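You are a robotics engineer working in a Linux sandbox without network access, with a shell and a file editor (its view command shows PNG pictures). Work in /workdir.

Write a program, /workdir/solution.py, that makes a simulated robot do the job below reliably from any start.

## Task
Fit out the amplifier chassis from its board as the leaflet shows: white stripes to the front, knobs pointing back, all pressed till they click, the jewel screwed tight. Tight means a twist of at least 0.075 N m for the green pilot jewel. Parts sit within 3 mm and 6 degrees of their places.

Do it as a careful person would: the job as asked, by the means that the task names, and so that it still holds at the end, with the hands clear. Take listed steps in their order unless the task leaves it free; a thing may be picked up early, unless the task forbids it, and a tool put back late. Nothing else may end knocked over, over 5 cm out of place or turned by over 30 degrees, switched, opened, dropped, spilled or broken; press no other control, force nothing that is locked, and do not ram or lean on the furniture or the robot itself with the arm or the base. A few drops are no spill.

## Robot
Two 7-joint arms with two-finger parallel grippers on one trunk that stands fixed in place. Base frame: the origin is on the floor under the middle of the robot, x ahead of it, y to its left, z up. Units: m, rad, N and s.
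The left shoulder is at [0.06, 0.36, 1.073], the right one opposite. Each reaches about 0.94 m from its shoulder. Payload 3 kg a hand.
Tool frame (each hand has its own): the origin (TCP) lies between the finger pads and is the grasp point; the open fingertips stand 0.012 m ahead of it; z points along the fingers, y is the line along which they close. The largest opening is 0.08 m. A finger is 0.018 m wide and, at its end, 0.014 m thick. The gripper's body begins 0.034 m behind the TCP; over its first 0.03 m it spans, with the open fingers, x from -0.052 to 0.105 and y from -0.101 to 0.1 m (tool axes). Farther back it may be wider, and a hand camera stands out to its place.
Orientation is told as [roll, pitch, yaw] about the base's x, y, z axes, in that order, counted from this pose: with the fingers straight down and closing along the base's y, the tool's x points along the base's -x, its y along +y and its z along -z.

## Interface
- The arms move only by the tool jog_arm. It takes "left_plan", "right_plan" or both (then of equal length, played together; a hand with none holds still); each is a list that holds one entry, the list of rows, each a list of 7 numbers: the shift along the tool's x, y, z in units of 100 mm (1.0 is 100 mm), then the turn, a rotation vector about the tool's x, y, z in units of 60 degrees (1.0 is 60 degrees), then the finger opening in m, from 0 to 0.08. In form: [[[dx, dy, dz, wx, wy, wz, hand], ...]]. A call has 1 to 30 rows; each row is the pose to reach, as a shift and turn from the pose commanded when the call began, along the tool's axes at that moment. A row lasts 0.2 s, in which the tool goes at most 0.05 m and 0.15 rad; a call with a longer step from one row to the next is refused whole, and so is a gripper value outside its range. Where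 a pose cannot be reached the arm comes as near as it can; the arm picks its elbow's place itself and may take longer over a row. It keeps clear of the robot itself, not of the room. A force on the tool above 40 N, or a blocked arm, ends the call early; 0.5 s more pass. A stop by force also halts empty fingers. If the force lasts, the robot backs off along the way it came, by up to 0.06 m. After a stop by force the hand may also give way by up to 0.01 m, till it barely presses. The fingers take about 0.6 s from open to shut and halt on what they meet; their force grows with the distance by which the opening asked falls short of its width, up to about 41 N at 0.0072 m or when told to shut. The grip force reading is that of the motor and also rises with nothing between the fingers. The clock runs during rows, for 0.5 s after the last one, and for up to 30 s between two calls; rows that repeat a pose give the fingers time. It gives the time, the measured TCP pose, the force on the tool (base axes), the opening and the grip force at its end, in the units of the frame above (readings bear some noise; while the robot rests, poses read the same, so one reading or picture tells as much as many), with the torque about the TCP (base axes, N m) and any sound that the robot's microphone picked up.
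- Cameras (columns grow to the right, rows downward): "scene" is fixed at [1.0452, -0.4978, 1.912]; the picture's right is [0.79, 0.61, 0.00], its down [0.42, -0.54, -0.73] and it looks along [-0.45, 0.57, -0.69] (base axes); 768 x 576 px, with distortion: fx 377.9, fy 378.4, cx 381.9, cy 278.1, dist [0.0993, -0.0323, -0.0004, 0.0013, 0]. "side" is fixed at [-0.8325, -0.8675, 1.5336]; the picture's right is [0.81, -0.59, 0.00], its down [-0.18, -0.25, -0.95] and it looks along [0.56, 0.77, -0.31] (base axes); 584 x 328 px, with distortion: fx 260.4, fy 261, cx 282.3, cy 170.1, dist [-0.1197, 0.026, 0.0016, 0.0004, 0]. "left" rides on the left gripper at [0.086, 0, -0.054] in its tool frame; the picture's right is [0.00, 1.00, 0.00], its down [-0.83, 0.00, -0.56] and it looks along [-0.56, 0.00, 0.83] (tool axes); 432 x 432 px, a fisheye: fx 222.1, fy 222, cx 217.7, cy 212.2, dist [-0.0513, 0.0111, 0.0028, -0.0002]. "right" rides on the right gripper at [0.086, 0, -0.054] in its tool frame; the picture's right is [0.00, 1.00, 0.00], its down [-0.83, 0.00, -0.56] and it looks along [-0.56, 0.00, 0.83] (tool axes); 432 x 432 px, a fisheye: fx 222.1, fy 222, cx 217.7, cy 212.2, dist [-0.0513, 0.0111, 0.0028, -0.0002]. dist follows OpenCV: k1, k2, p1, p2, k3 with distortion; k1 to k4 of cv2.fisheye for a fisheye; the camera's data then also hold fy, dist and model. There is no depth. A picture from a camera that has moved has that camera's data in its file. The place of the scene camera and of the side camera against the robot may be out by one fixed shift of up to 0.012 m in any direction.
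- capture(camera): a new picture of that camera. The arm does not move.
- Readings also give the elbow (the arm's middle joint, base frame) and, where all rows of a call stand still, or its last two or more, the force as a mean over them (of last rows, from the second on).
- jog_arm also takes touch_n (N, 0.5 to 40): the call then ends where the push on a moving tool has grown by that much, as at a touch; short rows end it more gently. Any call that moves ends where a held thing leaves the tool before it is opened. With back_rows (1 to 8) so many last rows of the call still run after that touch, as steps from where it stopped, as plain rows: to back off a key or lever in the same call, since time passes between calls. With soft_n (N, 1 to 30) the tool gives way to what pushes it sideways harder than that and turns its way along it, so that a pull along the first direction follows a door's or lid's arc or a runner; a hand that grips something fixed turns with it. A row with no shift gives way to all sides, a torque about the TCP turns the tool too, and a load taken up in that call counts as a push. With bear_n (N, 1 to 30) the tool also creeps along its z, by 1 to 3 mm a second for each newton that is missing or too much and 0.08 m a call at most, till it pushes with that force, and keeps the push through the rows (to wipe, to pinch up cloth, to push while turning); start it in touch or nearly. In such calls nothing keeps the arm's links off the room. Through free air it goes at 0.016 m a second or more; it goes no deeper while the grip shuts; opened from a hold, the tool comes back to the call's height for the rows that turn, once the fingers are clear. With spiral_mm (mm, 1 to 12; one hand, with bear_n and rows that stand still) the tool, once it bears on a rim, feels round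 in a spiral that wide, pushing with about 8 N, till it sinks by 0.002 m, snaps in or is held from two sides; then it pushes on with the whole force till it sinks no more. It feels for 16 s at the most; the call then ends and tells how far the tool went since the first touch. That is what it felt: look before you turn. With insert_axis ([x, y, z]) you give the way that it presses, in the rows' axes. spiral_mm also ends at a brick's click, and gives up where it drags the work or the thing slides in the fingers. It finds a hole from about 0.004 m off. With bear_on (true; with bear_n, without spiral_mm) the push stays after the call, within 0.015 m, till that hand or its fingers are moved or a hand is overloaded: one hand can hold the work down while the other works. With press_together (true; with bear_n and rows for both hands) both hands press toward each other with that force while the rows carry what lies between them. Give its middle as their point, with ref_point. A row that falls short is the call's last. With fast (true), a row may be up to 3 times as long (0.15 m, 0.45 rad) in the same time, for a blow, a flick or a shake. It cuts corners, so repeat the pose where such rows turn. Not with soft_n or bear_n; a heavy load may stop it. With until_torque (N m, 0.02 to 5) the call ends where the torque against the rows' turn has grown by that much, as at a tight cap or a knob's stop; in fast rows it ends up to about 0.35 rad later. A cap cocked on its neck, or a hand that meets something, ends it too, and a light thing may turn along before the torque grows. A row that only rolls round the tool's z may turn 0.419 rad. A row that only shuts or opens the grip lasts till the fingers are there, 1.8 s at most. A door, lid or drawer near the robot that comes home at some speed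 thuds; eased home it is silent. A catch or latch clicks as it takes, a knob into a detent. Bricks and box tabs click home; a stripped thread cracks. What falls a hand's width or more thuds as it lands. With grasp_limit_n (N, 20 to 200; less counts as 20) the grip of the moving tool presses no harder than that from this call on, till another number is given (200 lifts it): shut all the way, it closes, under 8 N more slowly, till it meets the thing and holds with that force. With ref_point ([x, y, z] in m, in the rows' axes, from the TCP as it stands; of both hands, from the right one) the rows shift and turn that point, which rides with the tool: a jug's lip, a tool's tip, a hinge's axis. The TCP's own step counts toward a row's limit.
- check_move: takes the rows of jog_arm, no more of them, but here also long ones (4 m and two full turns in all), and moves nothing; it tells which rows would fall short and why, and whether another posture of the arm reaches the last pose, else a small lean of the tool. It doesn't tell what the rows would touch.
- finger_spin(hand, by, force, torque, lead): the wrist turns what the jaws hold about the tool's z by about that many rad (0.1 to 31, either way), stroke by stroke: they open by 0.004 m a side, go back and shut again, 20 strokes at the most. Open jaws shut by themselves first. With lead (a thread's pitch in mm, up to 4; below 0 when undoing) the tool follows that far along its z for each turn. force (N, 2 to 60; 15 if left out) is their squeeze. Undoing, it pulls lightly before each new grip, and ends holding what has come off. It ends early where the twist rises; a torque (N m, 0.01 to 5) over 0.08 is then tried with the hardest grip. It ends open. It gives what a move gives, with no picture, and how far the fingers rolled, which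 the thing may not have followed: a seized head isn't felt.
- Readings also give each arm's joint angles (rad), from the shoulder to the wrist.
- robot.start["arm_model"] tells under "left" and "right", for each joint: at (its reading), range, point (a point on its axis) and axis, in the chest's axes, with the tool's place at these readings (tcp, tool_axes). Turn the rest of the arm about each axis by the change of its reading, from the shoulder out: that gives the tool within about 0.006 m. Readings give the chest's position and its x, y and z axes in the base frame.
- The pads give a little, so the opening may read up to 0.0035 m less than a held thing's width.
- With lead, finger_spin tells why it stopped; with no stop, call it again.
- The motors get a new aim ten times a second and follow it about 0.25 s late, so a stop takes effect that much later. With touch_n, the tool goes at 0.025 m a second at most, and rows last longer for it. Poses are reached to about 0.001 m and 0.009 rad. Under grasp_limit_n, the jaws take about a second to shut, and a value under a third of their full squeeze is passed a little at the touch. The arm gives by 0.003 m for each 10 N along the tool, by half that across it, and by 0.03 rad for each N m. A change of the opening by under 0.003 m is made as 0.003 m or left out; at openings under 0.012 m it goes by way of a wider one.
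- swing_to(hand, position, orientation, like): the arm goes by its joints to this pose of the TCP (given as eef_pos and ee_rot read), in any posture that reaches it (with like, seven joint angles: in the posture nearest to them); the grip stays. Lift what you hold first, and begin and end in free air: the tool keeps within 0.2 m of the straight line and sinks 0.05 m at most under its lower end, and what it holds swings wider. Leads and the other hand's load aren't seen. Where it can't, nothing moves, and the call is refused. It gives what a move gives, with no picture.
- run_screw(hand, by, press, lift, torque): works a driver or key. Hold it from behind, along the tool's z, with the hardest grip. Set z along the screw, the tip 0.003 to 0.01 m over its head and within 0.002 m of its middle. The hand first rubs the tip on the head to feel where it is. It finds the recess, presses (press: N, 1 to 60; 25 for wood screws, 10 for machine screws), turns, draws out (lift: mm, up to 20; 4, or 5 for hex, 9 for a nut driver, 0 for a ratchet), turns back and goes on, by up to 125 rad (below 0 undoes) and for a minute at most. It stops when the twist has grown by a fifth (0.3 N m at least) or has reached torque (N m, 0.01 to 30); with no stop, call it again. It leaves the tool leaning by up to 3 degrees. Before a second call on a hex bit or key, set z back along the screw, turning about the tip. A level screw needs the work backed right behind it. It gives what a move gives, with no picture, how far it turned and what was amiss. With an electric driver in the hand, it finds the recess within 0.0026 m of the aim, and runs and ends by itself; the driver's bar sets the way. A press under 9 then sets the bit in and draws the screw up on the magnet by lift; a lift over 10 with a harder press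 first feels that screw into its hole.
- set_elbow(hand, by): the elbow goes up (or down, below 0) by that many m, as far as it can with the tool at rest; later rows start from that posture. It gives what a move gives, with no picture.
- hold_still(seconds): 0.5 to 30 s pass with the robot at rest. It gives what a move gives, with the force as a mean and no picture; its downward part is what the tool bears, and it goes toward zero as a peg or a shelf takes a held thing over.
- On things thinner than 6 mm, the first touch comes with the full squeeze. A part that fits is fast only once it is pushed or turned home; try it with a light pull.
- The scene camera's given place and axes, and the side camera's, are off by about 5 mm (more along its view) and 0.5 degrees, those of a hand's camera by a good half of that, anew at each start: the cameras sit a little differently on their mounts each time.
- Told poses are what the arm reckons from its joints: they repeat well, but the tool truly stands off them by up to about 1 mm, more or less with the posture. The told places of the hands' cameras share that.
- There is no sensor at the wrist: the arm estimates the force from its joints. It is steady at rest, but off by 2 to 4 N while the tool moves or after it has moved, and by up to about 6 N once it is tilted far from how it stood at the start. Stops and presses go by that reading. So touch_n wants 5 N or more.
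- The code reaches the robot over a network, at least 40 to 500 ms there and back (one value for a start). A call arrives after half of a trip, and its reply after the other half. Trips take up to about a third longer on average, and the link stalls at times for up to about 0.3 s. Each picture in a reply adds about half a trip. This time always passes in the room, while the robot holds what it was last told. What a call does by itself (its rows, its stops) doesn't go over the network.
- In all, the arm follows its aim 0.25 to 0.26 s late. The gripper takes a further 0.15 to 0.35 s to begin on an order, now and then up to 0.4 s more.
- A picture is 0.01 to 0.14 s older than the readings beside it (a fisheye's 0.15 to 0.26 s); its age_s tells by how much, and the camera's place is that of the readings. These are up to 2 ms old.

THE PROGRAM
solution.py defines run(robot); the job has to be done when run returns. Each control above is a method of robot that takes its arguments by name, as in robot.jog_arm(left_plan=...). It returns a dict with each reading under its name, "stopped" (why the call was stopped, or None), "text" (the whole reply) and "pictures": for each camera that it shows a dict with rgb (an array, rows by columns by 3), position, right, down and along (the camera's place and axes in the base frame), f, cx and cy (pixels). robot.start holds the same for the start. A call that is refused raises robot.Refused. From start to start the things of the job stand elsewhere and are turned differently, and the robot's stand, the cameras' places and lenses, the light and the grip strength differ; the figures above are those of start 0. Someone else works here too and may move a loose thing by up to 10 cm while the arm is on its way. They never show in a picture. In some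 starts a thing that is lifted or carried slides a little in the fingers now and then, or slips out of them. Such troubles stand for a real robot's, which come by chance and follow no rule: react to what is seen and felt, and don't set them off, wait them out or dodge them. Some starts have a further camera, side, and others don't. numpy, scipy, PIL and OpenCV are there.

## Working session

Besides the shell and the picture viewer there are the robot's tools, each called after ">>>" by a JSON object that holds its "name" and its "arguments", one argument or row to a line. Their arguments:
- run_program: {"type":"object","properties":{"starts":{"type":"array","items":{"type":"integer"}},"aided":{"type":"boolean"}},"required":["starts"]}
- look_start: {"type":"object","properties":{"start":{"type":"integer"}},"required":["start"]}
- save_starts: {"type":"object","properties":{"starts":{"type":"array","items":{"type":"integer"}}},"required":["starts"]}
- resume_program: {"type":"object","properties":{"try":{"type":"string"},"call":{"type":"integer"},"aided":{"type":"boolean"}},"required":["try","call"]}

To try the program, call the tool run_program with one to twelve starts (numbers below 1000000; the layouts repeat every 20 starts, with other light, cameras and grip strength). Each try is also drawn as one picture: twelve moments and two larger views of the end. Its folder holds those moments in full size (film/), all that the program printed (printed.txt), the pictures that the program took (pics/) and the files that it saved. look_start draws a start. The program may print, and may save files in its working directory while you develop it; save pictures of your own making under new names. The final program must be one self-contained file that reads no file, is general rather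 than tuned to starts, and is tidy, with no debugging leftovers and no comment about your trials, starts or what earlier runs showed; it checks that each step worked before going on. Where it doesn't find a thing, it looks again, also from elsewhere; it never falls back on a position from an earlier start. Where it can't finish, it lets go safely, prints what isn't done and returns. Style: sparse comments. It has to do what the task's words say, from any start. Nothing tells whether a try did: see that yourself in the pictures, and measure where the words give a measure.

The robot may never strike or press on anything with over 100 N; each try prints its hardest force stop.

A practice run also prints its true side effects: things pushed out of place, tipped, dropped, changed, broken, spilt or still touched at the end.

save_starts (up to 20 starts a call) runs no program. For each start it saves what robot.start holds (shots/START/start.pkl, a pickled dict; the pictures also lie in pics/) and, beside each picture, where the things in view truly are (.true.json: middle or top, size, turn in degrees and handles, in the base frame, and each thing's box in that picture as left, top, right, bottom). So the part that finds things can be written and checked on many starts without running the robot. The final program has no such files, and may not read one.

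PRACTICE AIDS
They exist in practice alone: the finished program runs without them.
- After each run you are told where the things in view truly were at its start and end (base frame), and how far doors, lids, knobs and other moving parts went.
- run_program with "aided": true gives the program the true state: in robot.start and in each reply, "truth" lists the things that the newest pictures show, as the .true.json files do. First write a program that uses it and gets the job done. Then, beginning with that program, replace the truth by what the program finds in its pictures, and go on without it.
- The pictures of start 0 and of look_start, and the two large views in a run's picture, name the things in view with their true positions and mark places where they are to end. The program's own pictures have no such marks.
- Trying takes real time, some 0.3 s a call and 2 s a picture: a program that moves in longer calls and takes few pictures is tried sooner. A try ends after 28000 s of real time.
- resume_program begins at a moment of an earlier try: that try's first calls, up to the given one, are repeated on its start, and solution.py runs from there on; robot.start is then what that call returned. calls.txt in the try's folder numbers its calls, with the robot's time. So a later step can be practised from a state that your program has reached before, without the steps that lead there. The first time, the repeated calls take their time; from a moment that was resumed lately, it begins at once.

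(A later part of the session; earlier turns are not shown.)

```bash
cd /workdir/dev; sed -n 400,670p p6_job.py
```

```text
        relief = self.scene.relief(part)
        return any(ease([arm], relief, part.kind, rest).any() for rest in self.scene.rests(part))

    def best_grip(self, part, relief, near_rests, tight=False):
        """(arm, pose, opening) of a grip, or None."""
        options, opening = [], part.kind.opening - 0.006 * tight
        for arm, near_rest in zip(self.arms, near_rests):
            poses, worth = fallen_grips(arm, part, near_rest)
            room = np.minimum(*(relief.room(backed(poses, by), opening) for by in (0, 0.025)))
            options += [(worth[k] + min(room[k], 0.009), arm, poses[k], opening) for k in np.flatnonzero(room > MARGINS[0] * (not tight))]
        return max(options, key=lambda option: option[0])[1:] if options else None

    def lift(self, part, tight=False):
        """Takes the part as it lies; the first approach is for a close look."""
        kind, scene = part.kind, self.scene
        grip = self.best_grip(part, scene.relief(part), [self.near_rest(arm, part) for arm in self.arms], tight)
        if not grip:
            return False
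        arm, pose, arm.opening = grip
        self.travel(arm, backed(pose, 0.05))
        if part.lies and len(part.views) < 4:
            views = part.views + [arm.look()]
            score, seat, axis = locate(kind, scene.masked(views, part), part.seat, part.axis)
            part.put(seat, axis, views)
            part.known = score > GONE
        else:
            self.take(arm, part, pose, 0.035 * tool_axes(pose)[:, 2])
        return True

    def way_out(self, part, relief):
        """The shortest slide on its own level to where the part can be gripped, or else the best toward open ground."""
        near_rests = [self.near_rest(arm, part) for arm in self.arms]
        body, level = outline(part.kind, part.seat, part.axis, -0.004), relief.gaps(part.middle, 0)
        bearings = np.arctan2(*part.axis[1::-1]) + np.add.outer(rad([0, 8, -8, 16, -16]), [0, np.pi]).ravel()
        ways, slides = ring(UP, bearings if part.lies else YAWS[::9]), []
        ways = [way for way in ways if all(way @ last > -0.7 for last in part.drags[-1:])]
        for length in np.arange(0.015, 0.14, 0.015):
            ways = [way for way in ways if relief.gaps(body + length * way, 0).min() > -0.002
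                    and abs(relief.gaps(part.middle + (length + 0.008) * way, 0) - level) < 0.004]
            slides += [length * way for way in ways]
        for slide in slides:
            if self.best_grip(replace(part, seat=part.seat + slide), relief, near_rests):
                return slide
        to_open = self.scene.chassis.at((-0.085, np.copysign(0.29, self.scene.chassis.local(part.seat)[1]))) - part.middle
        slide = min(slides, key=partial(apart, to_open), default=0 * UP)
        return slide if apart(to_open, slide) < apart(to_open, 0) - 0.01 else None

    def drag(self, part):
        """Slides the part toward more room under the shut fingertips."""
        relief = self.scene.relief(part)
        way = self.way_out(part, relief) if len(part.drags) < 8 and (part.lies or part.kind.squat) else None
        if way is None:
            return False
        options = []
        for arm, length in product(self.arms, (0.02, min(1.25 * np.linalg.norm(way), 0.04))):
            poses, worth = touches(arm, part)
            room = np.min([relief.room(shifted(poses, by), 0.0) for by in np.outer([0, length / 2, length], unit(way))], 0)
            options += [(worth[k] + min(room[k], 0.006) + 0.2 * length, arm, poses[k], length)
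                        for k in np.flatnonzero(room * arm.reaches(shifted(poses, length * unit(way))))]
        if not options:
            return False
        _, arm, pose, length = max(options, key=lambda option: option[0])
        arm.opening = 0.0
        self.travel(arm, shifted(pose, 0.02 * UP))
        part.known, part.drags = False, part.drags + [unit(way)]
        arm.lower(shifted(pose, -0.006 * UP))
        if abs(arm.pose[2] - pose[2]) < 0.005:
            arm.shift(length * unit(way), step=0.004, bear_n=4, insert_axis=arm.down())
        else:
            self.scene.balks.append(pose)
        arm.shift(0.03 * UP)
        return True

    def make_room(self, stuck):
        """Moves a neighbour to a rest or, failing that, stands it loosely in its socket."""
        scene = self.scene
        near = [part for part in scene.parts if part.known and part.upright and not part.fitted
                and part is not stuck and apart(part.seat, stuck.middle) < 0.12]
        for part in sorted(near, key=lambda part: (part.kind is CAN, apart(part.seat, stuck.middle))):
            rests = sorted(scene.rests(part), key=lambda rest: -apart(rest, stuck.middle))
            for rest in rests + list(scene.free(part, halfway(part.kind) if part.kind.cup else [])):
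                swept = stuck.kind is JEWEL and not part.kind.squat and within(scene.chassis.local(rest), PILOT, 0.135)
                if apart(rest, stuck.middle) > 0.12 and not swept and self.set_aside(part, rest):
                    stuck.drags = []
                    return True
        return False

    def set_aside(self, part, rest):
        for _ in range(3):
            leg = self.plan(part, self.scene.chassis.local(rest))
            if leg:
                self.carry(part, replace(leg, rest=rest) if leg.rest is None else leg)
            if not leg or leg.rest is None:
                break
        return bool(leg)

    def hand_over(self, giver):
        """The other hand takes the part from above or, while this hand is in the way of that, by its foot."""
        taker, load = self.other(giver), giver.load
        part, kind, level = load.part, load.part.kind, np.sign(load.tilt) * np.pi / 2
        meeting = self.scene.chassis.at((-0.105, -0.05 * giver.sign), 0.14)
        held_at, aside = load.pose_for(meeting, -giver.sign * level, load.tilt - level), np.array([0, -0.17 * giver.sign, 0.03])
        pose = second_grip(giver, held_at, kind.grip + np.array([0, 0.004]), rad([15, 25, 5])) if self.near_rest(taker, part) else None
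        if pose is None and self.near_rest(giver, part):
            pose = second_grip(giver, held_at, np.linspace(max(kind.grip - 0.04, 0.003), 0.003, 10), [np.pi / 2])
        if pose is None or kind.squat or abs(load.tilt - level) > rad(27):
            return False
        self.travel(giver, held_at)
        pose = shifted(pose, (giver.pose - held_at)[:3])
        before = backed(pose, 0.06)
        taker.opening = kind.opening + 0.008
        self.go(taker, shifted(before, aside))
        if not (taker.move(before) and taker.move(pose, step=0.005, touch_n=8)):
            taker.move(before, shifted(before, aside))
            raise Setback('the hands could not meet')
        taker.settle()
        taker.jaws(0.0)
        if taker.holds(kind):
            taker.load, giver.load = Load.held_at(pose, part, *giver.load.at(giver.pose)), None
            taker.source = None
        free = taker if giver.load else giver
        free.jaws(kind.opening + 0.008)
        free.move(backed(free.pose, 0.05), backed(free.pose, 0.05) + [0, 0.15 * free.sign, 0.03, 0, 0, 0])
        if giver.load:
            raise Setback('the second hand missed the part')
        return True

    def stow(self, arm, lying=False):
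        """Stands or lays the part on a rest. A squat one may be let go leaning, and tips over from there."""
        load, kind, relief = arm.load, arm.load.part.kind, self.scene.relief()
        leans = {load.tilt - np.clip(load.tilt, rad(low), rad(30)) for low in (-50, -40, -30)} if kind.squat else [0.0]
        leans = [np.sign(load.tilt) * np.pi / 2] if lying else leans
        options = list(product(self.scene.rests(load.part, lying), arm.wound(YAWS), leans))
        poses = np.array([load.pose_for(*option) for option in options]).reshape(-1, 6)
        room = relief.room(poses, kind.opening) * arm.reaches(poses) * (np.abs(poses[:, 4]) < rad(55))
        if lying:
            room *= relief.gaps(placed(poses, outline(kind, load.seat, load.axis)), 0.006).min(-1, initial=1) > -0.002
        if not room.any():
            return False
        away, aside, _ = load.at(poses)[1].T
        worth = (room - 0.001 * np.abs(poses[:, 3]) - 0.01 * apart(poses, arm.pose) - 0.02 * np.hypot(away, aside)
                 - (0.005 * away if kind.squat else 0.02 * np.abs(aside)))
        rest, yaw, lean = options[np.where(room > 0, worth, -1).argmax()]
        self.set_down(arm, rest, yaw, lean=lean)
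        return True

    # ---- the order of things

    def plan(self, part, seat):
        """The part's next leg. A stripe that does not show is to the back; a knob without a pointer is upside down."""
        scene = self.scene
        if part.kind.keyed and part.mark()[1] < CLEAR:
            scene.read_mark(part, self.face(part))
        hidden = part.kind.keyed and part.mark()[1] < LEGIBLE
        if hidden and part.kind is KNOB:
            return part.put(part.seat + KNOB.height * UP, -UP)
        return next_leg(self.arms, scene, part, scene.chassis.world(seat), np.pi if hidden else part.mark()[0], not hidden)

    def carry(self, part, leg):
        self.set_down(leg.arm, leg.rest, self.pick(part, leg), (leg.turn, min(part.mark()[1], CLEAR) / 2))

    def fit(self, part, leg, seat):
        yaw = self.pick(part, leg)
        part.seat = self.scene.chassis.world(seat)
        (self.screw_on if part.kind is JEWEL else self.press_in)(leg.arm, seat, yaw)
        part.put(self.scene.chassis.world(seat) - (part.kind is JEWEL) * THREAD_TURNS * THREAD_PITCH * UP)
        self.confirm(leg.arm, part)
        part.fitted, self.scene.balks, self.redone = True, [], 0
        return True

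    def confirm(self, arm, part):
        """Sees that the part is in its place and the right way round."""
        scene = self.scene

        def shows(views):
            scene.read_mark(part, views)
            score, seat, _ = refine(part.kind, views, part.seat, UP, 0.001 * np.eye(3)[:2], rounds=4, count=60, colour_weight=1)
            return score > GONE and apart(seat, part.seat) < 0.004

        def straight(least):
            turn, weight = part.mark()
            return not part.kind.keyed or (weight > least and abs(wrap(turn - scene.chassis.yaw)) < rad(4.5))

        if shows([arm.look()]) and straight(1.5 * CLEAR):
            return
        part.readings = []
        part.known = shows(self.face(part))
        if not part.known:
            raise Setback(f'the {part.kind.name} does not show in its place')
        if not straight(LEGIBLE):
            self.redone += 1
            if self.redone <= 2:
                raise Setback(f'the {part.kind.name} sits askew')
            print(f'the {part.kind.name} may be turned off its mark')

    def advance(self, kind, seat):
        """Moves a part of that kind one leg on; True once it is in its place."""
        scene = self.scene
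        for arm in self.arms:
            if arm.twisted:
                self.stand_clear()
                arm.unwind()
        self.seek(lambda: scene.strayed() or not scene.loose(kind))
        parts, relays = scene.loose(kind), []
        for reach in (0.07, 0.02):
            parts = [part for part in parts if within(scene.chassis.local(part.middle), seat, reach)] or parts
        for part in parts:
            leg = part.upright and self.plan(part, seat)
            if leg and leg.rest is None:
                return self.fit(part, leg, seat)
            relays += [(part, leg)] * bool(leg)
        if relays:
            return self.carry(*relays[0])
        stuck = [part for part in parts if not part.upright] or parts
        remedies = self.lift, self.drag, partial(self.lift, tight=True), self.make_room
        if not any(remedy(part) for remedy in remedies for part in stuck):
            raise Trouble(f'there is no way to move the {kind.name}' if parts else f'no {kind.name} was found')
        return False

    def empty_hands(self):
        for passes in range(3):
            for arm in [arm for arm in self.arms if arm.load]:
                if arm.source is not None:
                    self.put_back(arm)
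                elif not (self.stow(arm) or passes < 2 and self.hand_over(arm) or self.stow(arm, lying=True)):
                    raise Trouble(f'there is no room to put the {arm.load.part.kind.name} down')

    def let_go(self):
        """Lays whatever is still held on the front of the deck."""
        for arm in self.arms:
            if arm.load:
                above = pose_at(self.scene.chassis.at((PILOT[0] + 0.012, 0.03), 0.11), -arm.sign * np.pi / 2)
                self.travel(arm, above)
                arm.lower(shifted(above, -0.1 * UP))
                self.release(arm, arm.load.part.kind)

    def persist(self, action, *arguments):
        """Repeats the action until it gives something."""
        for _ in range(24):
            try:
                self.empty_hands()
                if action(*arguments):
                    return
            except Setback as setback:
                print(f'{setback}; trying again')
        raise Trouble('too many tries failed')

    def run(self):
        left = list(STEPS)
        try:
            self.persist(self.survey)
            while left:
                kind, place, height = left[0]
                self.persist(self.advance, kind, np.array([*place, height]))
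                print(f'fitted the {left.pop(0)[0].name}')
        except Trouble as trouble:
            print(f'{trouble}; not done:', ', '.join(kind.name for kind, _, _ in left))
        if self.scene:
            with suppress(Trouble):
                self.let_go()
            with suppress(Trouble):
                self.persist(self.stand_clear)


def run(robot):
    Job(robot).run()
```

```bash
cd /workdir/dev; cat p4_parts.py p2_arm.py
```

```text
# ---------------------------------------------------------------- finding the parts

# Colours against the deck's grey: log red/green, log blue/green, log brightness; then their spreads.
COLOURS = {
    'glass': ((0.03, -0.01, 0.20), (0.08, 0.08, 0.50)),
    'chrome': ((0.06, -0.04, 0.15), (0.08, 0.10, 0.70)),
    'steel': ((0.08, -0.08, 0.45), (0.07, 0.11, 0.50)),
    'black': ((0.10, -0.10, -1.2), (0.25, 0.30, 0.50)),
    'hollow': ((0.25, -0.35, -0.9), (0.30, 0.40, 0.55)),
    'brown': ((0.44, -0.40, -0.4), (0.12, 0.20, 0.60)),
    'oxblood': ((0.58, -0.22, -0.6), (0.20, 0.25, 0.60)),
    'blue': ((-0.12, 0.48, -0.2), (0.20, 0.25, 0.70)),
    'green': ((-0.80, -0.62, -0.2), (0.35, 0.30, 0.70)),
    'mirror': ((0.17, -0.25, 0.1), (0.20, 0.25, 0.90))}


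def dome(radius, foot, top, colour):
    return [(radius * np.cos(a), foot + (top - foot) * np.sin(a), colour) for a in rad(np.arange(15, 91, 15))]


# Outlines from the middle of the seat to the top, in mm: radius, height, colour on the way there.
PROFILES = {
    JEWEL: [(5, 0, 'hollow'), (10.5, 0, 'mirror'), (10.5, 9.5, 'mirror'), (8, 10, 'mirror')] + dome(8, 10, 17.4, 'green'),
    KNOB: [(10.8, 0, 'oxblood'), (10.5, 17.7, 'oxblood'), (0, 17.7, 'oxblood')],
    POWER: [(16, 0, 'black'), (16, 20, 'black'), (16, 69, 'glass'), (16, 73, 'chrome')] + dome(16, 73, 89, 'chrome'),
    RECTIFIER: [(16, 0, 'hollow'), (16, 22, 'brown'), (15, 22, 'brown'), (15, 56, 'glass')] + dome(15, 56, 68.4, 'chrome'),
    CAN: [(17, 0, 'black'), (17, 5, 'black'), (17, 62, 'blue'), (14.6, 63, 'blue'), (0, 63, 'steel')],
    PREAMP: [(10.5, 0, 'glass'), (10.5, 36, 'glass'), (10.5, 38.5, 'chrome')] + dome(10.5, 38.5, 45, 'chrome'),
    SHIELD: [(12.5, 0, 'hollow'), (13.8, 0, 'steel'), (13.6, 62, 'steel'), (7, 62, 'steel'), (0, 62, 'hollow')]}


@cache
def skin(kind):
    """Sample points of a kind: on its flanks, round its rims and on its faces."""
    flanks, rims, faces = [], [], []
    a, before, was = np.zeros(2), None, None
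    for *b, colour in PROFILES[kind]:
        b = np.array(b) / 1000
        length = np.linalg.norm(b - a)
        normal = unit(b - a)[::-1] * [1, -1]
        if before is not None and (colour != was or normal @ before < 0.9):
            rims += [(*a, angle, *before, *normal) for angle in np.arange(0, 6.28, 0.006 / max(a[0], 0.006))]
        count = int(np.ceil(length / 0.005))
        for t in (np.arange(count) + 0.5) / count:
            r, h = a + t * (b - a)
            flanks += [(r, h, side, *normal, length / count) for side in (-1, 1) if normal[0] > 0.1]
            faces += [(r, h, angle, *normal, r * length / count, *np.ravel(COLOURS[colour]))
                      for angle in rad(np.arange(0, 360, 45) + 22.5 * (len(faces) % 16 > 0))]
        a, before, was = b, normal, colour
    return [np.array(rows).T for rows in (flanks, rims, faces)]


def evidence(kind, view, seats, axes, rough=False):
    """For each pose: how well the edges and the colours agree, and the share of the part that is in the picture."""
    flanks, rims, faces = (rows[:, ::3 if rough else 1] for rows in skin(kind))
    slopes = view.broad_slopes if rough else view.slopes
    seats, axes = seats[:, None], axes[:, None]
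    to_eye = view.eye - seats
    up = (to_eye * axes).sum(-1)
    front = unit(to_eye - up[..., None] * axes)
    out, side = (to_eye * front).sum(-1), np.cross(axes, front)

    def place(r, h, angle):
        radial = np.cos(angle)[..., None] * front + np.sin(angle)[..., None] * side
        return seats + r[:, None] * radial + h[:, None] * axes, radial

    def facing(r, h, angle, normal):
        return normal[0] * (out * np.cos(angle) - r) + normal[1] * (up - h)

    r, h, sign, *normal, length = flanks
    cosine = (r - normal[1] * (up - h) / normal[0]) / (out + 1e-9)
    flank, radial = place(r, h, sign * np.arccos(np.clip(cosine, -1, 1)))
    flank_way = np.cross(normal[0][:, None] * radial + normal[1][:, None] * axes, unit(view.eye - flank))
    r, h, angle = rims[:3]
    rim, radial = place(r, h, angle)
    shows = np.maximum(facing(r, h, angle, rims[3:5]), facing(r, h, angle, rims[5:7])) > 0
    points, ways = np.concatenate([flank, rim], 1), np.concatenate([flank_way, np.cross(axes, radial)], 1)
    weight = np.concatenate([(np.abs(cosine) < 1) * length, shows * 0.004], 1)
    pixels = view.project(points)
    tu, tv = np.moveaxis(unit(view.project(points + 0.001 * ways) - pixels), -1, 0)
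    (uu, uv, vv), valid = (np.moveaxis(x, -1, 0) for x in view.pick(pixels, slopes, view.valid[..., None]))
    across = np.sqrt(np.maximum(tv * tv * uu - 2 * tu * tv * uv + tu * tu * vv, 0))
    along = np.sqrt(np.maximum(uu + vv - across ** 2, 0))
    seen = weight * valid[0]
    edges = (seen * (across - along) / (across + along + 0.08)).sum(1) / (seen.sum(1) + 1e-9)

    r, h, angle, *normal, area = faces[:6]
    tones, valid = view.sample(place(r, h, angle)[0], view.tones, view.valid)
    area = area * np.maximum(facing(r, h, angle, normal), 0) * valid
    alike = np.exp(-0.5 * (((tones - view.camera.grey - faces[6:9].T) / faces[9:].T) ** 2).sum(-1))
    patches = faces[6][:, None] == np.unique(faces[6])
    sizes = np.sqrt(area @ patches) + 1e-9
    return edges, ((area * alike) @ patches / sizes).sum(1) / sizes.sum(1), seen.sum(1) / (weight.sum(1) + 1e-9)


def likeness(kind, views, seats, axes, colour_weight=0.5, rough=False):
    total = shown = 0
    for view in views:
        edges, colours, share = evidence(kind, view, seats, axes, rough)
        total, shown = total + share * (edges + colour_weight * colours), shown + share
    return total / np.maximum(shown, 0.6 * min(len(views), 2))


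def refine(kind, views, seat, axis, shifts, leans=(), pivot=0.0, rounds=7, count=120, colour_weight=0.3):
    """(likeness, seat, axis) of the best pose within about those shifts and leans of the given one."""
    moves = np.array([[*s, 0, 0, 0] for s in shifts] + [[0, 0, 0, *lean] for lean in leans])
    rng = np.random.default_rng(0)
    mean, spread = np.zeros(len(moves)), np.eye(len(moves))
    for _ in range(rounds):
        tries = np.vstack([mean, rng.multivariate_normal(mean, spread, count)])
        axes = unit(axis + tries @ moves[:, 3:])
        seats = seat + tries @ moves[:, :3] + pivot * (axis - axes)
        scores = likeness(kind, views, seats, axes, colour_weight)
        top = tries[np.argsort(0.003 * (tries ** 2).sum(1) - scores)[:count // 10]]
        mean, spread = top.mean(0), np.cov(top.T).reshape(spread.shape) + 0.1 * spread
    return scores[0], seats[0], axes[0]


def hunt(kind, views, seats, axes, count):
    """The best few of many poses, by a rough look, as (seat, axis)."""
    scores = np.concatenate([likeness(kind, views, seats[k:k + 1500], axes[k:k + 1500], 1.0, True)
                             for k in range(0, len(seats), 1500)])
    middles, found = seats + axes * kind.height / 2, []
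    for _ in range(count):
        k = scores.argmax()
        found.append((seats[k], axes[k]))
        scores[(np.linalg.norm(middles - middles[k], axis=1) < 0.015) & (axes @ axes[k] > 0.85)] = -1
    return found


def locate(kind, views, seat, axis):
    """(likeness, seat, axis) of a part that lies about there, one way round or the other."""
    return max((refine(kind, views, end, way, 0.002 * np.eye(3), 0.08 * ring(way, rad([0, 90])), kind.height / 2, colour_weight=1)
                for end, way in ((seat, axis), (seat + kind.height * axis, -axis))), key=lambda found: found[0])


def in_hand(view, pose, load):
    """The load as the picture shows it: a held part slides along its axis, and a tall one swings between the pads."""
    kind, axes = load.part.kind, tool_axes(pose)

    def moved(slides, swings):
        turns = Rotation.from_rotvec(np.multiply.outer(swings, [0, 1, 0]))
        return turns.apply(load.seat + np.multiply.outer(slides, load.axis)), turns.apply(load.axis)

    slides, swings, *play = lattice(np.arange(-20, 15) / 1000, [0.0] if kind.squat else rad(np.arange(-20, 21, 2)),
                                    [-0.001, 0, 0.001], [-0.0004, 0.0004], [0.0]).reshape(-1, 5).T
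    seats, ways = moved(slides, swings)
    scores = likeness(kind, [view], pose[:3] + (seats + np.transpose(play)) @ axes.T, ways @ axes.T, 0.3)
    slides, swings = slides * (np.abs(slides) > 0.0025), swings * (np.abs(swings) > rad(5))
    k = (scores - (slides != 0) * (10 * np.abs(slides) - 0.01) - 0.03 * (swings != 0)).argmax()
    return Load(load.part, *moved(slides[k], swings[k])) if scores[k] > 0.35 else load


def pointer(view, seat, axis):
    """(turn, weight) of a knob's yellow pointer."""
    top = seat + (KNOB.height + 0.0003) * axis
    outward, sideways = np.linspace(0.002, 0.0085, 14), np.linspace(-0.0024, 0.0024, 25)

    def yellow(points):
        tones, valid = view.sample(points, view.tones, view.valid)
        return (tones @ [-1.0, -1.0, 0.4]) * (valid.min() > 0.99)

    angles = rad(np.arange(0, 360, 4))
    rays = np.median(yellow(top + outward[:, None, None] * ring(axis, angles)), 0)
    turn = angles[rays.argmax()]
    if rays.max() - np.median(rays) < 0.5:
        return 0.0, 0.0
    for _ in range(3):
        along, across = ring(axis, turn + np.array([0, np.pi / 2]))
        band = yellow(top + outward[:, None, None] * along + sideways[:, None] * across)
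        band = np.maximum(band - (band.max(1, keepdims=True) + np.median(rays)) / 2, 1e-9)
        slope, offset = np.polyfit(outward, band @ sideways / band.sum(1), 1)
        turn, top = turn + slope, top + offset * across
    return wrap(turn), 0.01 * max(unit(view.eye - top) @ axis, 0) ** 2 / ((view.eye - top) ** 2).sum()


def stripe(kind, view, seat, axis):
    """(turn, weight) of a valve's or the can's white stripe."""
    angles = rad(np.arange(0, 360, 2))
    heights = np.linspace(0.012, 0.05, 12) if kind is CAN else np.linspace(0.004, 0.017, 8)
    radial = ring(axis, angles)
    points = seat + heights[:, None, None] * axis + (kind.radius + 0.0009) * radial
    tones, valid = view.sample(points, view.tones, view.valid)
    tones = tones - view.camera.grey
    white = np.median(tones[..., 2] - np.abs(tones[..., :2]).sum(-1), 0)
    to_eye = view.eye - points.mean(0)
    facing = (radial * unit(to_eye - np.outer(to_eye @ axis, axis))).sum(-1)
    flank = np.maximum(np.roll(white, 9), np.roll(white, -9))
    ridge = np.where((facing > 0.45) & (valid.mean(0) > 0.7), white - flank, 0)
    k = ridge.argmax()
    if ridge[k] < 0.5:
        return 0.0, 0.0
    near = np.arange(k - 9, k + 10)
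    bright = np.maximum(white.take(near, mode='wrap') - white[k] + 0.6 * ridge[k], 0)
    return wrap(rad(2 * np.average(near, weights=bright)) + np.pi), min(ridge[k], 1.2) * facing[k] ** 4 * 0.02 / (to_eye[k] ** 2).sum()


def read_turn(kind, view, seat, axis):
    """The mark is read against the outline in the same picture, so that the camera's own error drops out."""
    sideways = unit(np.cross(axis, view.eye - seat))
    if kind is KNOB:
        return pointer(view, refine(kind, [view], seat, axis, 0.0007 * np.eye(3)[:2], rounds=4, count=60)[1], axis)
    _, seat, axis = refine(kind, [view], seat, axis, [0.0007 * sideways], [0.008 * sideways], rounds=4, count=60)
    return stripe(kind, view, seat, axis)


def spot_leaflet(views, chassis):
    """(contrast, frame) of the white panel that leans beside the board."""
    depth, width, height = LEAFLET
    ups, acrosses = np.linspace(0.02, 0.9, 16), np.linspace(0.01, 0.3, 12)

    def border(sign, inset):
        up, across = np.r_[ups, 0 * acrosses + inset / height], np.r_[0 * ups + inset / width, acrosses]
        return np.c_[(up - 0.5) * depth, sign * (across - 0.5) * width, up * height]

    def contrast(view, middles, sign, yaw):
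        (inner, seen), (outer, _) = (view.sample(middles + border(sign, inset) @ yawed(yaw).T, view.tones, view.valid)
                                     for inset in (0.004, -0.004))
        return (np.clip((inner - outer) @ [-1.0, 1.0, 1.0], -1, 1) * seen).mean(1)

    found = []
    for sign in (1, -1):
        middles = chassis.world(plan_grid(0.14, 0.06, 0.003).reshape(-1, 1, 3) + [0, sign * (BOARD[1][1] + width / 2 + 0.04), BENCH_LEVEL])
        near = [v for v in views if sign * chassis.local(v.eye)[1] > 0.1]
        for yaw in chassis.yaw + rad(np.arange(-12, 13, 1.5)):
            scores = sum(contrast(view, middles, sign, yaw) for view in near) / len(near)
            found.append((scores.max(), Frame(middles[scores.argmax(), 0], yaw)))
    return max(found, key=lambda f: f[0])


# ---------------------------------------------------------------- the arms

class Arm:
    def __init__(self, robot, side):
        self.robot, self.side = robot, side
        self.sign = 1 if side == 'left' else -1
        self.shoulder = np.array([0.06, 0.36 * self.sign, 1.073])
        self.camera = Camera()
        self.reply = robot.start
        self.opening = min(self.width, 0.08)
        self.clicked = False
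        self.load = self.source = None
        self.pose = self.measured()

    @property
    def width(self):
        return self.reply[f'{self.side}_width']

    @property
    def twisted(self):
        return abs(self.reply[f'{self.side}_joint angles'][0]) > 1.5

    def holds(self, kind):
        return self.opening == 0 and 1.3 * kind.radius < self.width < 2.6 * kind.radius

    def measured(self):
        back, roll, yaw = Rotation.from_euler('xyz', self.reply[f'{self.side}_ee_rot']).as_euler('yxz')
        return pose_at(self.reply[f'{self.side}_eef_pos'], self.wound(yaw), -back, roll)

    def wound(self, yaw):
        """The same yaw within the wrist's range."""
        middle = rad(-45) * self.sign
        return middle + wrap(yaw - middle)

    def reach(self, poses):
        """Metres left before the arm is stretched out; below 0 also where the wrist runs out of turn."""
        x, y, z = np.moveaxis(tool_axes(poses), -1, 0)
        arm = poses[..., :3] - 0.207 * z - self.shoulder
        along = (arm * z).sum(-1)
        across = arm - along[..., None] * z
        rough = poses[..., 3] - np.arctan2(arm[..., 1], arm[..., 0])
        twist = self.sign * (rough + wrap(np.arctan2(-(across * y).sum(-1), -(across * x).sum(-1)) - rough))
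        free = (twist > rad(-195)) & (twist < rad(105)) & (along < 0.5)
        return np.where(free, 0.7194 - np.hypot(np.linalg.norm(across, axis=-1) - 0.088, along), -1)

    def reaches(self, poses):
        return np.minimum(self.reach(poses), self.reach(shifted(poses, 0.07 * UP))) > 0.008

    def shape(self):
        held = [outline(self.load.part.kind, self.load.seat, self.load.axis)] if self.load else []
        return np.vstack([hand(max(self.opening, self.width)), *held])

    def ask(self, control, **arguments):
        try:
            return getattr(self.robot, control)(**arguments)
        except self.robot.Refused as refusal:
            raise Setback(f'{control} was refused: {refusal}') from None

    def command(self, control, **arguments):
        self.reply = self.ask(control, **arguments)
        self.clicked |= 'snap' in str(self.reply.get('heard'))
        if self.load and not self.holds(self.load.part.kind):
            self.pose = self.measured()
            part, self.load, (seat, _) = self.load.part, None, self.load.at(self.pose)
            part.seat = seat
            raise Setback(f'the {part.kind.name} slipped out of the fingers')

    def play(self, poses, **options):
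        """Runs through the poses, one a row; False if that ended early."""
        for first in range(0, len(poses), 30):
            batch, axes = np.array(poses[first:first + 30]), tool_axes(self.pose)
            turns = Rotation.from_matrix(axes.T @ tool_axes(batch)).as_rotvec() / rad(60)
            rows = np.c_[(batch[:, :3] - self.pose[:3]) @ axes * 10, turns, np.full(len(batch), self.opening)]
            self.command('jog_arm', **{f'{self.side}_plan': [rows.tolist()]}, **options)
            stop = self.reply['stopped']
            if stop and "on the row's line" in stop:
                way = unit(batch[-1, :3] - self.pose[:3])
                self.pose = shifted(self.pose, way * ((self.measured() - self.pose)[:3] @ way))
                return False
            if stop or 'bear_n' in options or 'out of reach' in self.reply['text']:
                self.pose = self.measured()
                return False
            self.pose = batch[-1]
        return True

    def move(self, *stations, step=0.035, rest=1, **options):
        """Straight lines through the stations; one that is repeated makes a pause."""
        poses = [self.pose]
        for station in stations:
            way = station - poses[-1]
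            count = int(np.ceil(max(np.linalg.norm(way[:3]) / step, np.linalg.norm(way[3:]) / 0.125, 1)))
            poses += list(np.linspace(poses[-1], station, count + 1)[1:])
        return self.play(poses[1:] + poses[-1:] * rest, **options)

    def shift(self, by, step=0.015, **options):
        return self.move(shifted(self.pose, by), step=step, **options)

    def settle(self):
        """In free air: takes out what is left between the pose asked for and the one measured."""
        goal = self.pose
        for _ in range(2):
            miss = self.measured() - goal
            if np.linalg.norm(miss[:3]) < 0.0008 and np.linalg.norm(miss[3:]) < 0.008:
                break
            self.pose = self.measured()
            self.move(goal)

    def unwind(self):
        """In free air: back to the posture of the start, from which the shoulder's joints creep away."""
        self.command('swing_to', hand=self.side, position=self.reply[f'{self.side}_eef_pos'],
                     orientation=self.reply[f'{self.side}_ee_rot'], like=self.robot.start[f'{self.side}_joint angles'])
        self.pose = self.measured()

    def jaws(self, opening):
        self.opening = opening
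        self.play([self.pose])

    def lower(self, goal):
        """Down till something is met; a stop far short of the goal may be a mere graze."""
        for force in (6, 9):
            if self.move(goal, step=0.004, rest=0, touch_n=force) or self.pose[2] < goal[2] + 0.02:
                break

    def down(self):
        return (-UP @ tool_axes(self.pose)).tolist()

    def feel_round(self, force, width_mm):
        """Feels for a hole in a spiral; True if it found one."""
        self.play([self.pose] * 3, bear_n=force, spiral_mm=width_mm, insert_axis=self.down())
        return self.clicked or 'sank' in self.reply['text']

    def spin(self, angle, force, torque):
        """Turns what stands between the fingers on its thread; True if the twist rose to that torque."""
        self.command('finger_spin', hand=self.side, by=angle, force=force, torque=torque, lead=THREAD_PITCH * 1000)
        self.pose = self.measured()
        return 'rose' in self.reply['text']

    def look(self):
        picture = self.ask('capture', camera=self.side)['pictures'][self.side]
        return View(picture, self.camera).without(placed(self.measured(), box) for box in in_the_way(self.width))
```

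```bash
cd /workdir/dev; cat p3_camera.py; cat spy.py drops.py
```

```text
# ---------------------------------------------------------------- pictures

@dataclass
class Camera:
    mount: np.ndarray = field(default_factory=lambda: np.zeros(6))     # off its told place: shift and turn
    grey: np.ndarray = field(default_factory=lambda: np.zeros(3))      # how it shows the deck


class View:
    """A picture of a hand's fisheye camera."""

    def __init__(self, picture, camera):
        self.rgb = picture['rgb'].astype(np.float32)
        self.camera = camera
        self.told = np.array(picture['position'], float)
        self.told_axes = Rotation.from_matrix([picture['right'], picture['down'], picture['along']]).as_matrix()
        self.focal = np.array([picture['f'], picture.get('fy', picture['f'])])
        self.middle = np.array([picture['cx'], picture['cy']])
        self.lens = [*picture['dist'][3::-1], 1]
        rows, columns = np.indices(self.rgb.shape[:2])
        self.valid = np.float32(np.hypot(columns - self.middle[0], rows - self.middle[1]) < 1.03 * self.focal[0])

    def without(self, bodies):
        view = copy.copy(self)
        view.valid = self.valid.copy()
        for points in bodies:
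            cv2.fillConvexPoly(view.valid, cv2.convexHull(self.project(points).astype(np.int32)), 0)
        return view

    @property
    def eye(self):
        return self.told + self.camera.mount[:3] @ self.told_axes

    @property
    def axes(self):
        return Rotation.from_rotvec(self.camera.mount[3:]).as_matrix() @ self.told_axes

    def project(self, points):
        q = (points - self.eye) @ self.axes.T
        r = np.hypot(q[..., 0], q[..., 1]) + 1e-12
        t = np.minimum(np.arctan2(r, q[..., 2]), 1.6)
        return q[..., :2] * (t * np.polyval(self.lens, t * t) / r)[..., None] * self.focal + self.middle

    @cached_property
    def tones(self):
        r, g, b = cv2.split(np.log(cv2.GaussianBlur(self.rgb, (0, 0), 0.7) + 8))
        return np.dstack([r - g, b - g, (r + g + b) / 3])

    @cached_property
    def slopes(self):
        du, dv = (cv2.Sobel(self.tones * np.float32([1.5, 1.5, 1]), -1, *order, scale=1 / 8) for order in ((1, 0), (0, 1)))
        return np.dstack([(du * du).sum(-1), (du * dv).sum(-1), (dv * dv).sum(-1)])

    @cached_property
    def broad_slopes(self):
        return cv2.GaussianBlur(self.slopes, (0, 0), 2.0)

    @staticmethod
    def pick(pixels, *images):
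        """Each image's values at the pixels; 0 outside it."""
        flat = pixels.astype(np.float32).reshape(-1, 2)
        grid = np.resize(flat, (len(flat) // 256 + 1, 256, 2))
        return [cv2.remap(image, grid, None, cv2.INTER_LINEAR).reshape(-1, *image.shape[2:])[:len(flat)]
                .reshape(*pixels.shape[:-1], *image.shape[2:]) for image in images]

    def sample(self, points, *images):
        return self.pick(self.project(points), *images)


# ---------------------------------------------------------------- finding the chassis

def deck_drawing(pitch):
    grid = plan_grid(DECK[0] + 0.008, DECK[1], pitch)
    cream, black = (160, 140, 100), (30, 28, 28)
    drawing = np.full(grid.shape, (110, 80, 45), np.float32)
    drawing[np.abs(grid[..., 0]) < DECK[0]] = 75, 78, 78
    drawing[(grid[..., 0] > -DECK[0]) & (grid[..., 0] < STRIP)] = cream
    for centre, half, _ in TRANSFORMERS:
        drawing[inside(grid, centre, half)] = black
    for places, radius, hole in ((OCTALS, 0.017, 0.005), (NOVALS, 0.0125, 0.006)):
        for place in places:
            drawing[within(grid, np.add(place, (0.004, 0)), radius)] = cream
            drawing[within(grid, np.add(place, (0.006, 0)), hole)] = black
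    return cv2.GaussianBlur(drawing, (0, 0), 0.8)


def spot_chassis(views, pitch=0.004):
    """(match, frame) of the likeliest deck in front of the robot."""
    drawing, grid = deck_drawing(pitch), plan_grid(0.34, 0.56, pitch)
    inner = grid[drawing.shape[0] // 2:, drawing.shape[1] // 2:]

    def best(heights, yaws):
        found = []
        for z in heights:
            for yaw in yaws:
                frame = Frame(np.array([0.68, 0.0, z]), yaw)
                match = sum(cv2.matchTemplate(v.sample(frame.world(grid), v.rgb)[0], drawing, cv2.TM_CCOEFF_NORMED)
                            for v in views) / len(views)
                at = np.unravel_index(match.argmax(), match.shape)
                found.append((match[at], Frame(frame.world(inner[at]), yaw)))
        return max(found, key=lambda f: f[0])

    _, rough = best(np.arange(0.76, 1.07, 0.03), rad(np.arange(-32, 33, 8)))
    return best(rough.origin[2] + np.arange(-0.02, 0.021, 0.005), rough.yaw + rad(np.arange(-4, 5, 2)))


MARK_PITCH = 0.0005


def detail(rgb):
    grey = np.log(rgb.mean(-1) + 25, dtype=np.float32)
    return cv2.GaussianBlur(grey, (0, 0), 1.0) - cv2.GaussianBlur(grey, (0, 0), 4.0)


@cache
def socket_marks():
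    """Landmarks as (place in the chassis frame, look from above)."""
    grid = plan_grid(0.022, 0.022, MARK_PITCH)
    octal = within(grid, (0, 0), 0.017) & ~within(grid, (0, 0), 0.0043) & ~within(grid, (-0.0052, 0), 0.0014)
    for angle in rad(np.arange(22.5, 360, 45)):
        octal &= ~within(grid, 0.0087 * yawed(angle)[:, 0], 0.0015)
    noval = within(grid, (0, 0), 0.0125) & ~within(grid, (0, 0), 0.0071)
    octal, noval = (detail(50.0 + 100 * face[..., None]) for face in (octal, noval))
    return ([(np.array([*p, OCTAL_TOP]), octal[19:-19, 19:-19]) for p in OCTALS]
            + [(np.array([*p, NOVAL_TOP]), noval[16:-16, 16:-16]) for p in NOVALS])


def printed_marks(views, chassis):
    """Landmarks learnt from the lettering, each from the nearest view."""
    marks = []
    for centre, half in LETTERING:
        place = np.array([*centre, 0])
        view = min(views, key=lambda v: np.linalg.norm(v.eye - chassis.world(place)))
        grid = plan_grid(*np.add(half, 12 * MARK_PITCH), MARK_PITCH)
        marks.append((place, detail(view.sample(chassis.world(grid + place), view.rgb)[0])[12:-12, 12:-12]))
    return marks


def sightings(view, chassis, marks, slack):
    """(view, place, pixel) of the landmarks that show within slack of where they are expected."""
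    found = []
    for place, look in marks:
        half = (np.array(look.shape) // 2) * MARK_PITCH
        grid = plan_grid(*(half + slack), MARK_PITCH)
        rgb, valid = view.sample(chassis.world(grid + place), view.rgb, view.valid)
        if unit(view.eye - chassis.world(place))[2] < 0.55:
            continue
        match = cv2.matchTemplate(detail(rgb), look, cv2.TM_CCOEFF_NORMED)
        i, j = np.unravel_index(match.argmax(), match.shape)
        if match[i, j] < 0.55 or not (0 < i < len(match) - 1 and 0 < j < len(match) - 1):
            continue
        if valid[i:i + look.shape[0], j:j + look.shape[1]].min() < 1:
            continue
        peak = [k + (c - a) / (2 * (2 * b - a - c)) for k, (a, b, c) in ((i, match[i - 1:i + 2, j]), (j, match[i, j - 1:j + 2]))]
        offset = (np.array(peak) - len(match) // 2) * MARK_PITCH
        found.append((view, place, view.project(chassis.world(place + [*offset, 0]))))
    return found


def adjust(chassis, seen, mounts, level=None):
    """Fits the chassis and the camera mounts to the sightings; gives the frame and the misses in pixels."""
    def misses(x):
        for mount, values in zip(mounts, x[4:].reshape(-1, 6)):
            mount[:] = values
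        frame = Frame(x[:3], x[3])
        return np.array([view.project(frame.world(place)) - pixel for view, place, pixel in seen])

    def residuals(x):
        off_level = 0 if level is None else (x[2] - level) / 0.0001
        return np.r_[misses(x).ravel(), off_level, (x[4:].reshape(-1, 6) / np.repeat([0.004, 0.007], 3)).ravel()]

    x = least_squares(residuals, np.r_[chassis.origin, chassis.yaw, np.ravel(mounts)], loss='soft_l1', x_scale=0.002).x
    return Frame(x[:3], x[3]), np.linalg.norm(misses(x), axis=1)


def drift(view, chassis, marks):
    """How far the chassis has slid, as (x, y, yaw); None if too little of it shows."""
    seen = sightings(view, chassis, marks, 0.005)
    if len(seen) < 3:
        return None
    places, pixels = (np.array(column) for column in list(zip(*seen))[1:])

    def residuals(x):
        frame = Frame(chassis.origin + [*x[:2], 0], chassis.yaw + x[2])
        return np.r_[(view.project(frame.world(places)) - pixels).ravel() / 0.6, x[2] / 0.002]

    fit = least_squares(residuals, np.zeros(3), loss='cauchy', x_scale=0.001)
    return fit.x if (np.abs(fit.fun[:-1].reshape(-1, 2)).max(1) < 2).sum() >= 3 else None


def balance(views, chassis):
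    """Takes each camera's grey from the cream strip."""
    strip = chassis.world(plan_grid(0.01, DECK[1] - 0.02, 0.003) + [PILOT[0], 0, 0]).reshape(-1, 3)
    for view in views:
        samples = [tones[valid > 0.99] for tones, valid in
                   (v.sample(strip, v.tones, v.valid) for v in views if v.camera is view.camera)]
        view.camera.grey = np.median(np.vstack(samples), 0) - (0.11, -0.19, 0.57)


# ======== dev wrapper
import pickle, time, traceback, functools
np.set_printoptions(precision=1, suppress=True, linewidth=200)
NAMES = {JEWEL: 'green pilot jewel', KNOB: 'oxblood pointer knob', POWER: 'tall power valve', RECTIFIER: 'brown-based rectifier valve',
         CAN: 'blue filter can', PREAMP: 'small preamp valve', SHIELD: 'valve shield'}
LOG = open('log.txt', 'w'); _print = print
class S: loud = 0; t = 0; n = 0; truth = []; job = None; depth = 0; tag = ''; lifts = 0; keep = True; seed = 0; drop = None; chance = staticmethod(lambda kind: None)
def out(*a, loud=False):
    line = f'{S.t:6.1f} ' + '  ' * S.depth + ' '.join(map(str, a)); _print(line, file=LOG, flush=True)
    if loud and S.loud < 2: S.loud += 1; _print(' '.join(line.split())[:120])
def print(*a): out('>>', *a, loud=str(a[0]).startswith('FAILED') or 'not done' in str(a[0]))
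def P(p): return f"{np.array(p[:3])*1000}{np.degrees(p[3:]).round().astype(int) if len(p) > 3 else ''}"
def true_of(kind, near):
    ts = [t for t in S.truth if t['name'] == NAMES[kind]]
    return min(ts, key=lambda t: np.linalg.norm(np.array(t['centre']) - near), default=None)
def versus(kind, seat, axis, turn=None):
    mid = seat + axis * (kind.height - kind.pins) / 2; t = true_of(kind, mid)
    if not t: return '(no truth)'
    return f"err {(mid - t['centre']) * 1000} truth yaw {t.get('yaw', 0) + 90:.0f} tilt {t.get('tilt')}" + ('' if turn is None else f' est {np.degrees(turn[0]):.1f} w {turn[1]:.2f}')
def inject(robot, k):
    side, left, opening = S.drop; rows = k.get(side + '_plan', [None])[0]
    if rows is None or rows[0][6] > 0 or 'touch_n' in k or 'bear_n' in k:
        if rows is not None and S.tag != 'take': S.drop = None
        return robot.jog_arm(**k)
    rows = np.array(rows); path = np.cumsum(np.linalg.norm(np.diff(rows[:, :3], axis=0, prepend=0), axis=1)) / 10
    if path[-1] < left: S.drop = side, left - path[-1], opening; return robot.jog_arm(**k)
    i = int(np.argmax(path >= left)); rows = rows[np.minimum(np.arange(min(i + 2, 30)), min(i + 1, len(rows) - 1))]; rows[i:, 6] = opening; S.drop = None
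    r = robot.jog_arm(**{side + '_plan': [rows.tolist()]}); out('DROP at', P(r[side + '_eef_pos']), r.get('heard'))
    r = robot.jog_arm(**{side + '_plan': [[[0.0] * 7]]}); r['stopped'] = 'the held thing left the tool'; return r
class Spy:
    def __init__(s, robot): s.r = robot; s.start = robot.start; s.Refused = robot.Refused; s.last = robot.start
    def __getattr__(s, name):
        def call(**k):
            r = inject(s.r, k) if name == 'jog_arm' and S.drop else getattr(s.r, name)(**k)
            if name == 'capture':
                S.n += 1; S.truth = r.get('truth', [])
                if S.keep: pickle.dump({**s.last, **r, 'tag': S.tag}, open(f'v{S.n:03d}.pkl', 'wb'))
                return r
            S.t = r.get('time', S.t); s.last = r
            extra = [l[:75] for l in r['text'].split('\n') if not l.startswith(('time', 'left_', 'right_', 'chest', 'left joints', 'right joints', 'stops so far', 'head pan'))]
            opts = {a: b for a, b in k.items() if not a.endswith('plan') and a not in ('insert_axis', 'hand', 'lead')}
            side = k.get('hand') or ('left' if 'left_plan' in k else 'right')
            if extra or 'bear_n' in opts:
                bad = any(w in r['text'] for w in ('limit', 'blocked', 'out of reach', 'short', 'thud', 'crack'))
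                out('.', side[0], opts, P(r[side + '_eef_pos']), r[side + '_wrist_force'], r[side + '_width'], *extra, '!!' * bad)
            return r
        return call
def wrapped(cls, name, before=None, after=None):
    f = getattr(cls, name)
    @functools.wraps(f)
    def g(*a, **k):
        if before: out(name, before(*a, **k))
        S.depth += 1; old, S.tag = S.tag, name; t0 = time.process_time()
        try: r = f(*a, **k)
        finally: S.depth -= 1; S.tag = old
        if after:
            text = after(r, *a, **k)
            if text: out(f'{name} #{S.n} ({time.process_time() - t0:.0f}s)', text)
        return r
    setattr(cls, name, g)
def chassis_err(scene):
    t = [t for t in S.truth if t['name'] == 'amplifier chassis']
    return f"chassis {P(scene.chassis.origin)} {np.degrees(scene.chassis.yaw):.2f}" + (f" truth {np.array(t[0]['centre']) * 1000 + [1.5, 0, -11]} {t[0]['yaw'] + 90}" if t else '')
def dump(scene, name):
    pickle.dump((scene.chassis.origin, scene.chassis.yaw, scene.leaflet and (scene.leaflet.origin, scene.leaflet.yaw), scene.cups, scene.marks[7:],
                 [(p.kind.name, p.seat, p.axis, p.known, p.fitted, p.readings) for p in scene.parts], [(a.camera.mount, a.camera.grey) for a in S.job.arms]), open(name, 'wb'))
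_put = Part.put
def put(self, seat, axis=UP, views=()):
    _put(self, seat, axis, views)
    if S.tag in ('search', 'lift'): out('found', self.kind.name, P(seat), axis.round(2).tolist() if axis[2] < 1 else '', versus(self.kind, seat, axis))
Part.put = put
wrapped(Job, 'find_chassis', after=lambda r, j: chassis_err(j.scene) + f' leaflet {j.scene.leaflet and P(j.scene.leaflet.origin)}')
wrapped(Job, 'calibrate', after=lambda r, j, *a: chassis_err(j.scene))
wrapped(Job, 'place_leaflet', after=lambda r, j, v: f'{j.scene.leaflet and P([*j.scene.leaflet.origin, j.scene.leaflet.yaw])}')
wrapped(Job, 'look_round', after=lambda r, j, *a, **k: ' '.join(P(v.eye) for v in r))
wrapped(Scene, 'search', before=lambda s, *a, **k: dump(s, f's{S.n:03d}.pk') or [p.kind.name for p in s.parts if not p.known], after=lambda r, s, *a, **k: f'missing {[p.kind.name for p in s.parts if not p.known]} doubtful {[(round(x, 2), P(s.chassis.at(c))) for x, c in r]}')
wrapped(Scene, 'check', after=lambda r, s, v: s.strayed() and f'strayed {[(p.kind.name, versus(p.kind, p.seat, p.axis)) for p in s.strayed()]}')
wrapped(Job, 'plan', after=lambda l, j, p, s: f'{p.kind.name} {P(p.seat)} ' + (f"{l.arm.side} take/put/tilt/turn {np.degrees([l.take, l.put, l.tilt, l.turn]).round()} rest {None if l.rest is None else P(l.rest)}" if l else 'NONE') + f' mark {np.degrees(p.mark()[0]):.0f} {p.mark()[1]:.2f}')
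wrapped(Job, 'take', before=lambda j, a, p, pose, lead: f'{p.kind.name} #{S.n} {P(pose)} ' + versus(p.kind, p.seat, p.axis, p.mark() if p.kind.keyed else None))
wrapped(Job, 'inspect', after=lambda r, j, a, *x, **k: f'tilt {np.degrees(a.load.tilt):.1f} grip {-a.load.seat @ a.load.axis * 1000:.1f} ' + versus(a.load.part.kind, *a.load.at(a.measured())))
wrapped(Job, 'bring', after=lambda r, j, *a: f'home {P(r)} ' + chassis_err(j.scene))
wrapped(Job, 'confirm', after=lambda r, j, a, p: p.kind.name + ' ' + versus(p.kind, p.seat, UP, p.mark() if p.kind.keyed else None) + ('' if a.clicked or p.kind is JEWEL else ' !! NO CLICK'))
for n in ('lift', 'drag', 'make_room'): wrapped(Job, n, before=lambda j, p, **k: dump(j.scene, f'u{S.n:03d}.pk') or f'!! {p.kind.name} {P(p.seat)} {p.axis.round(2).tolist()} {k}', after=lambda r, *a, **k: not r and 'no')
wrapped(Job, 'way_out', after=lambda r, *a: 'none' if r is None else P(r))
for n in ('press_on_top', 'put_back'): wrapped(Job, n, before=lambda *a: '!!')
def held(j):
    a = next(a for a in j.arms if a.load); a.look(); return f'{a.side} tilt {np.degrees(a.load.tilt):.0f} grip {-a.load.seat @ a.load.axis * 1000:.1f} bite {a.load.bite * 1000:.1f} ' + versus(a.load.part.kind, *a.load.at(a.measured()))
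wrapped(Job, 'hand_over', before=lambda j, g: held(j), after=lambda r, j, g: held(j))
wrapped(Job, 'pick')
wrapped(Part, 'share', after=lambda r, p, v: S.tag == 'pick' and r < 0.7 and f'{p.kind.name} {r:.2f}')
for n in ('set_down', 'stow'): wrapped(Job, n, before=lambda *a, **k: '')
_take = Job.take
def take(job, arm, part, pose, lead):
    _take(job, arm, part, pose, lead); S.lifts += 1; length = S.chance(part.kind)
    S.drop = length and (arm.side, length, 2 * part.kind.radius + 0.006)
Job.take = take
def loose_truth(job):
    return [(t['name'].split()[-2][:5] + t['name'].split()[-1][:3], [round(1000 * c) for c in t['centre']], t['tilt'], round(t['yaw'])) for t in S.truth if t['name'] in NAMES.values() and t['tilt'] > 4]
wrapped(Job, 'seek', after=lambda r, j, k: loose_truth(j) and f'FALLEN {loose_truth(j)}')
def restored(job, blob):
    o, y, leaf, cups, marks, parts, cams = pickle.loads(blob); s = job.scene = Scene(Frame(o, y)); s.leaflet = leaf and Frame(*leaf); s.cups = cups; s.marks = socket_marks() + marks
    s.parts = [Part({k.name: k for k in NAMES}[n], *rest[:4], [], rest[4]) for n, *rest in parts]
    for a, c in zip(job.arms, cams): a.camera = Camera(*c)
def guarded(job, body):
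    S.job = job; S.seed = sum(int(p['rgb'].sum()) for p in job.arms[0].reply.get('pictures', {}).values())
    try: body()
    except Exception as e: out(repr(e) if isinstance(e, Trouble) else traceback.format_exc()[-700:]); _print(traceback.format_exc()[-200:])
    if job.scene: dump(job.scene, 'end.pk')
def run(robot):
    job = Job(Spy(robot)); guarded(job, job.run)


CHANCE, REACH = 0.75, 0.15
def run(robot):
    job = Job(Spy(robot))
    def body():
        rng = np.random.default_rng(S.seed); armed = [False]
        def chance(kind):
            if armed[0] and S.tag == 'pick':
                armed[0] = False; return rng.uniform(0.005, REACH)
        S.chance = chance
        job.persist(job.survey)
        for kind, place, height in STEPS:
            armed[0] = rng.random() < CHANCE; out('STEP', kind.name, armed[0])
            try: job.persist(job.advance, kind, np.array([*place, height])); print('fitted', kind.name)
            except Trouble as t:
                print('FAILED', t); job.stops = 0; job.let_go()
        job.persist(job.stand_clear)
    guarded(job, body)
```

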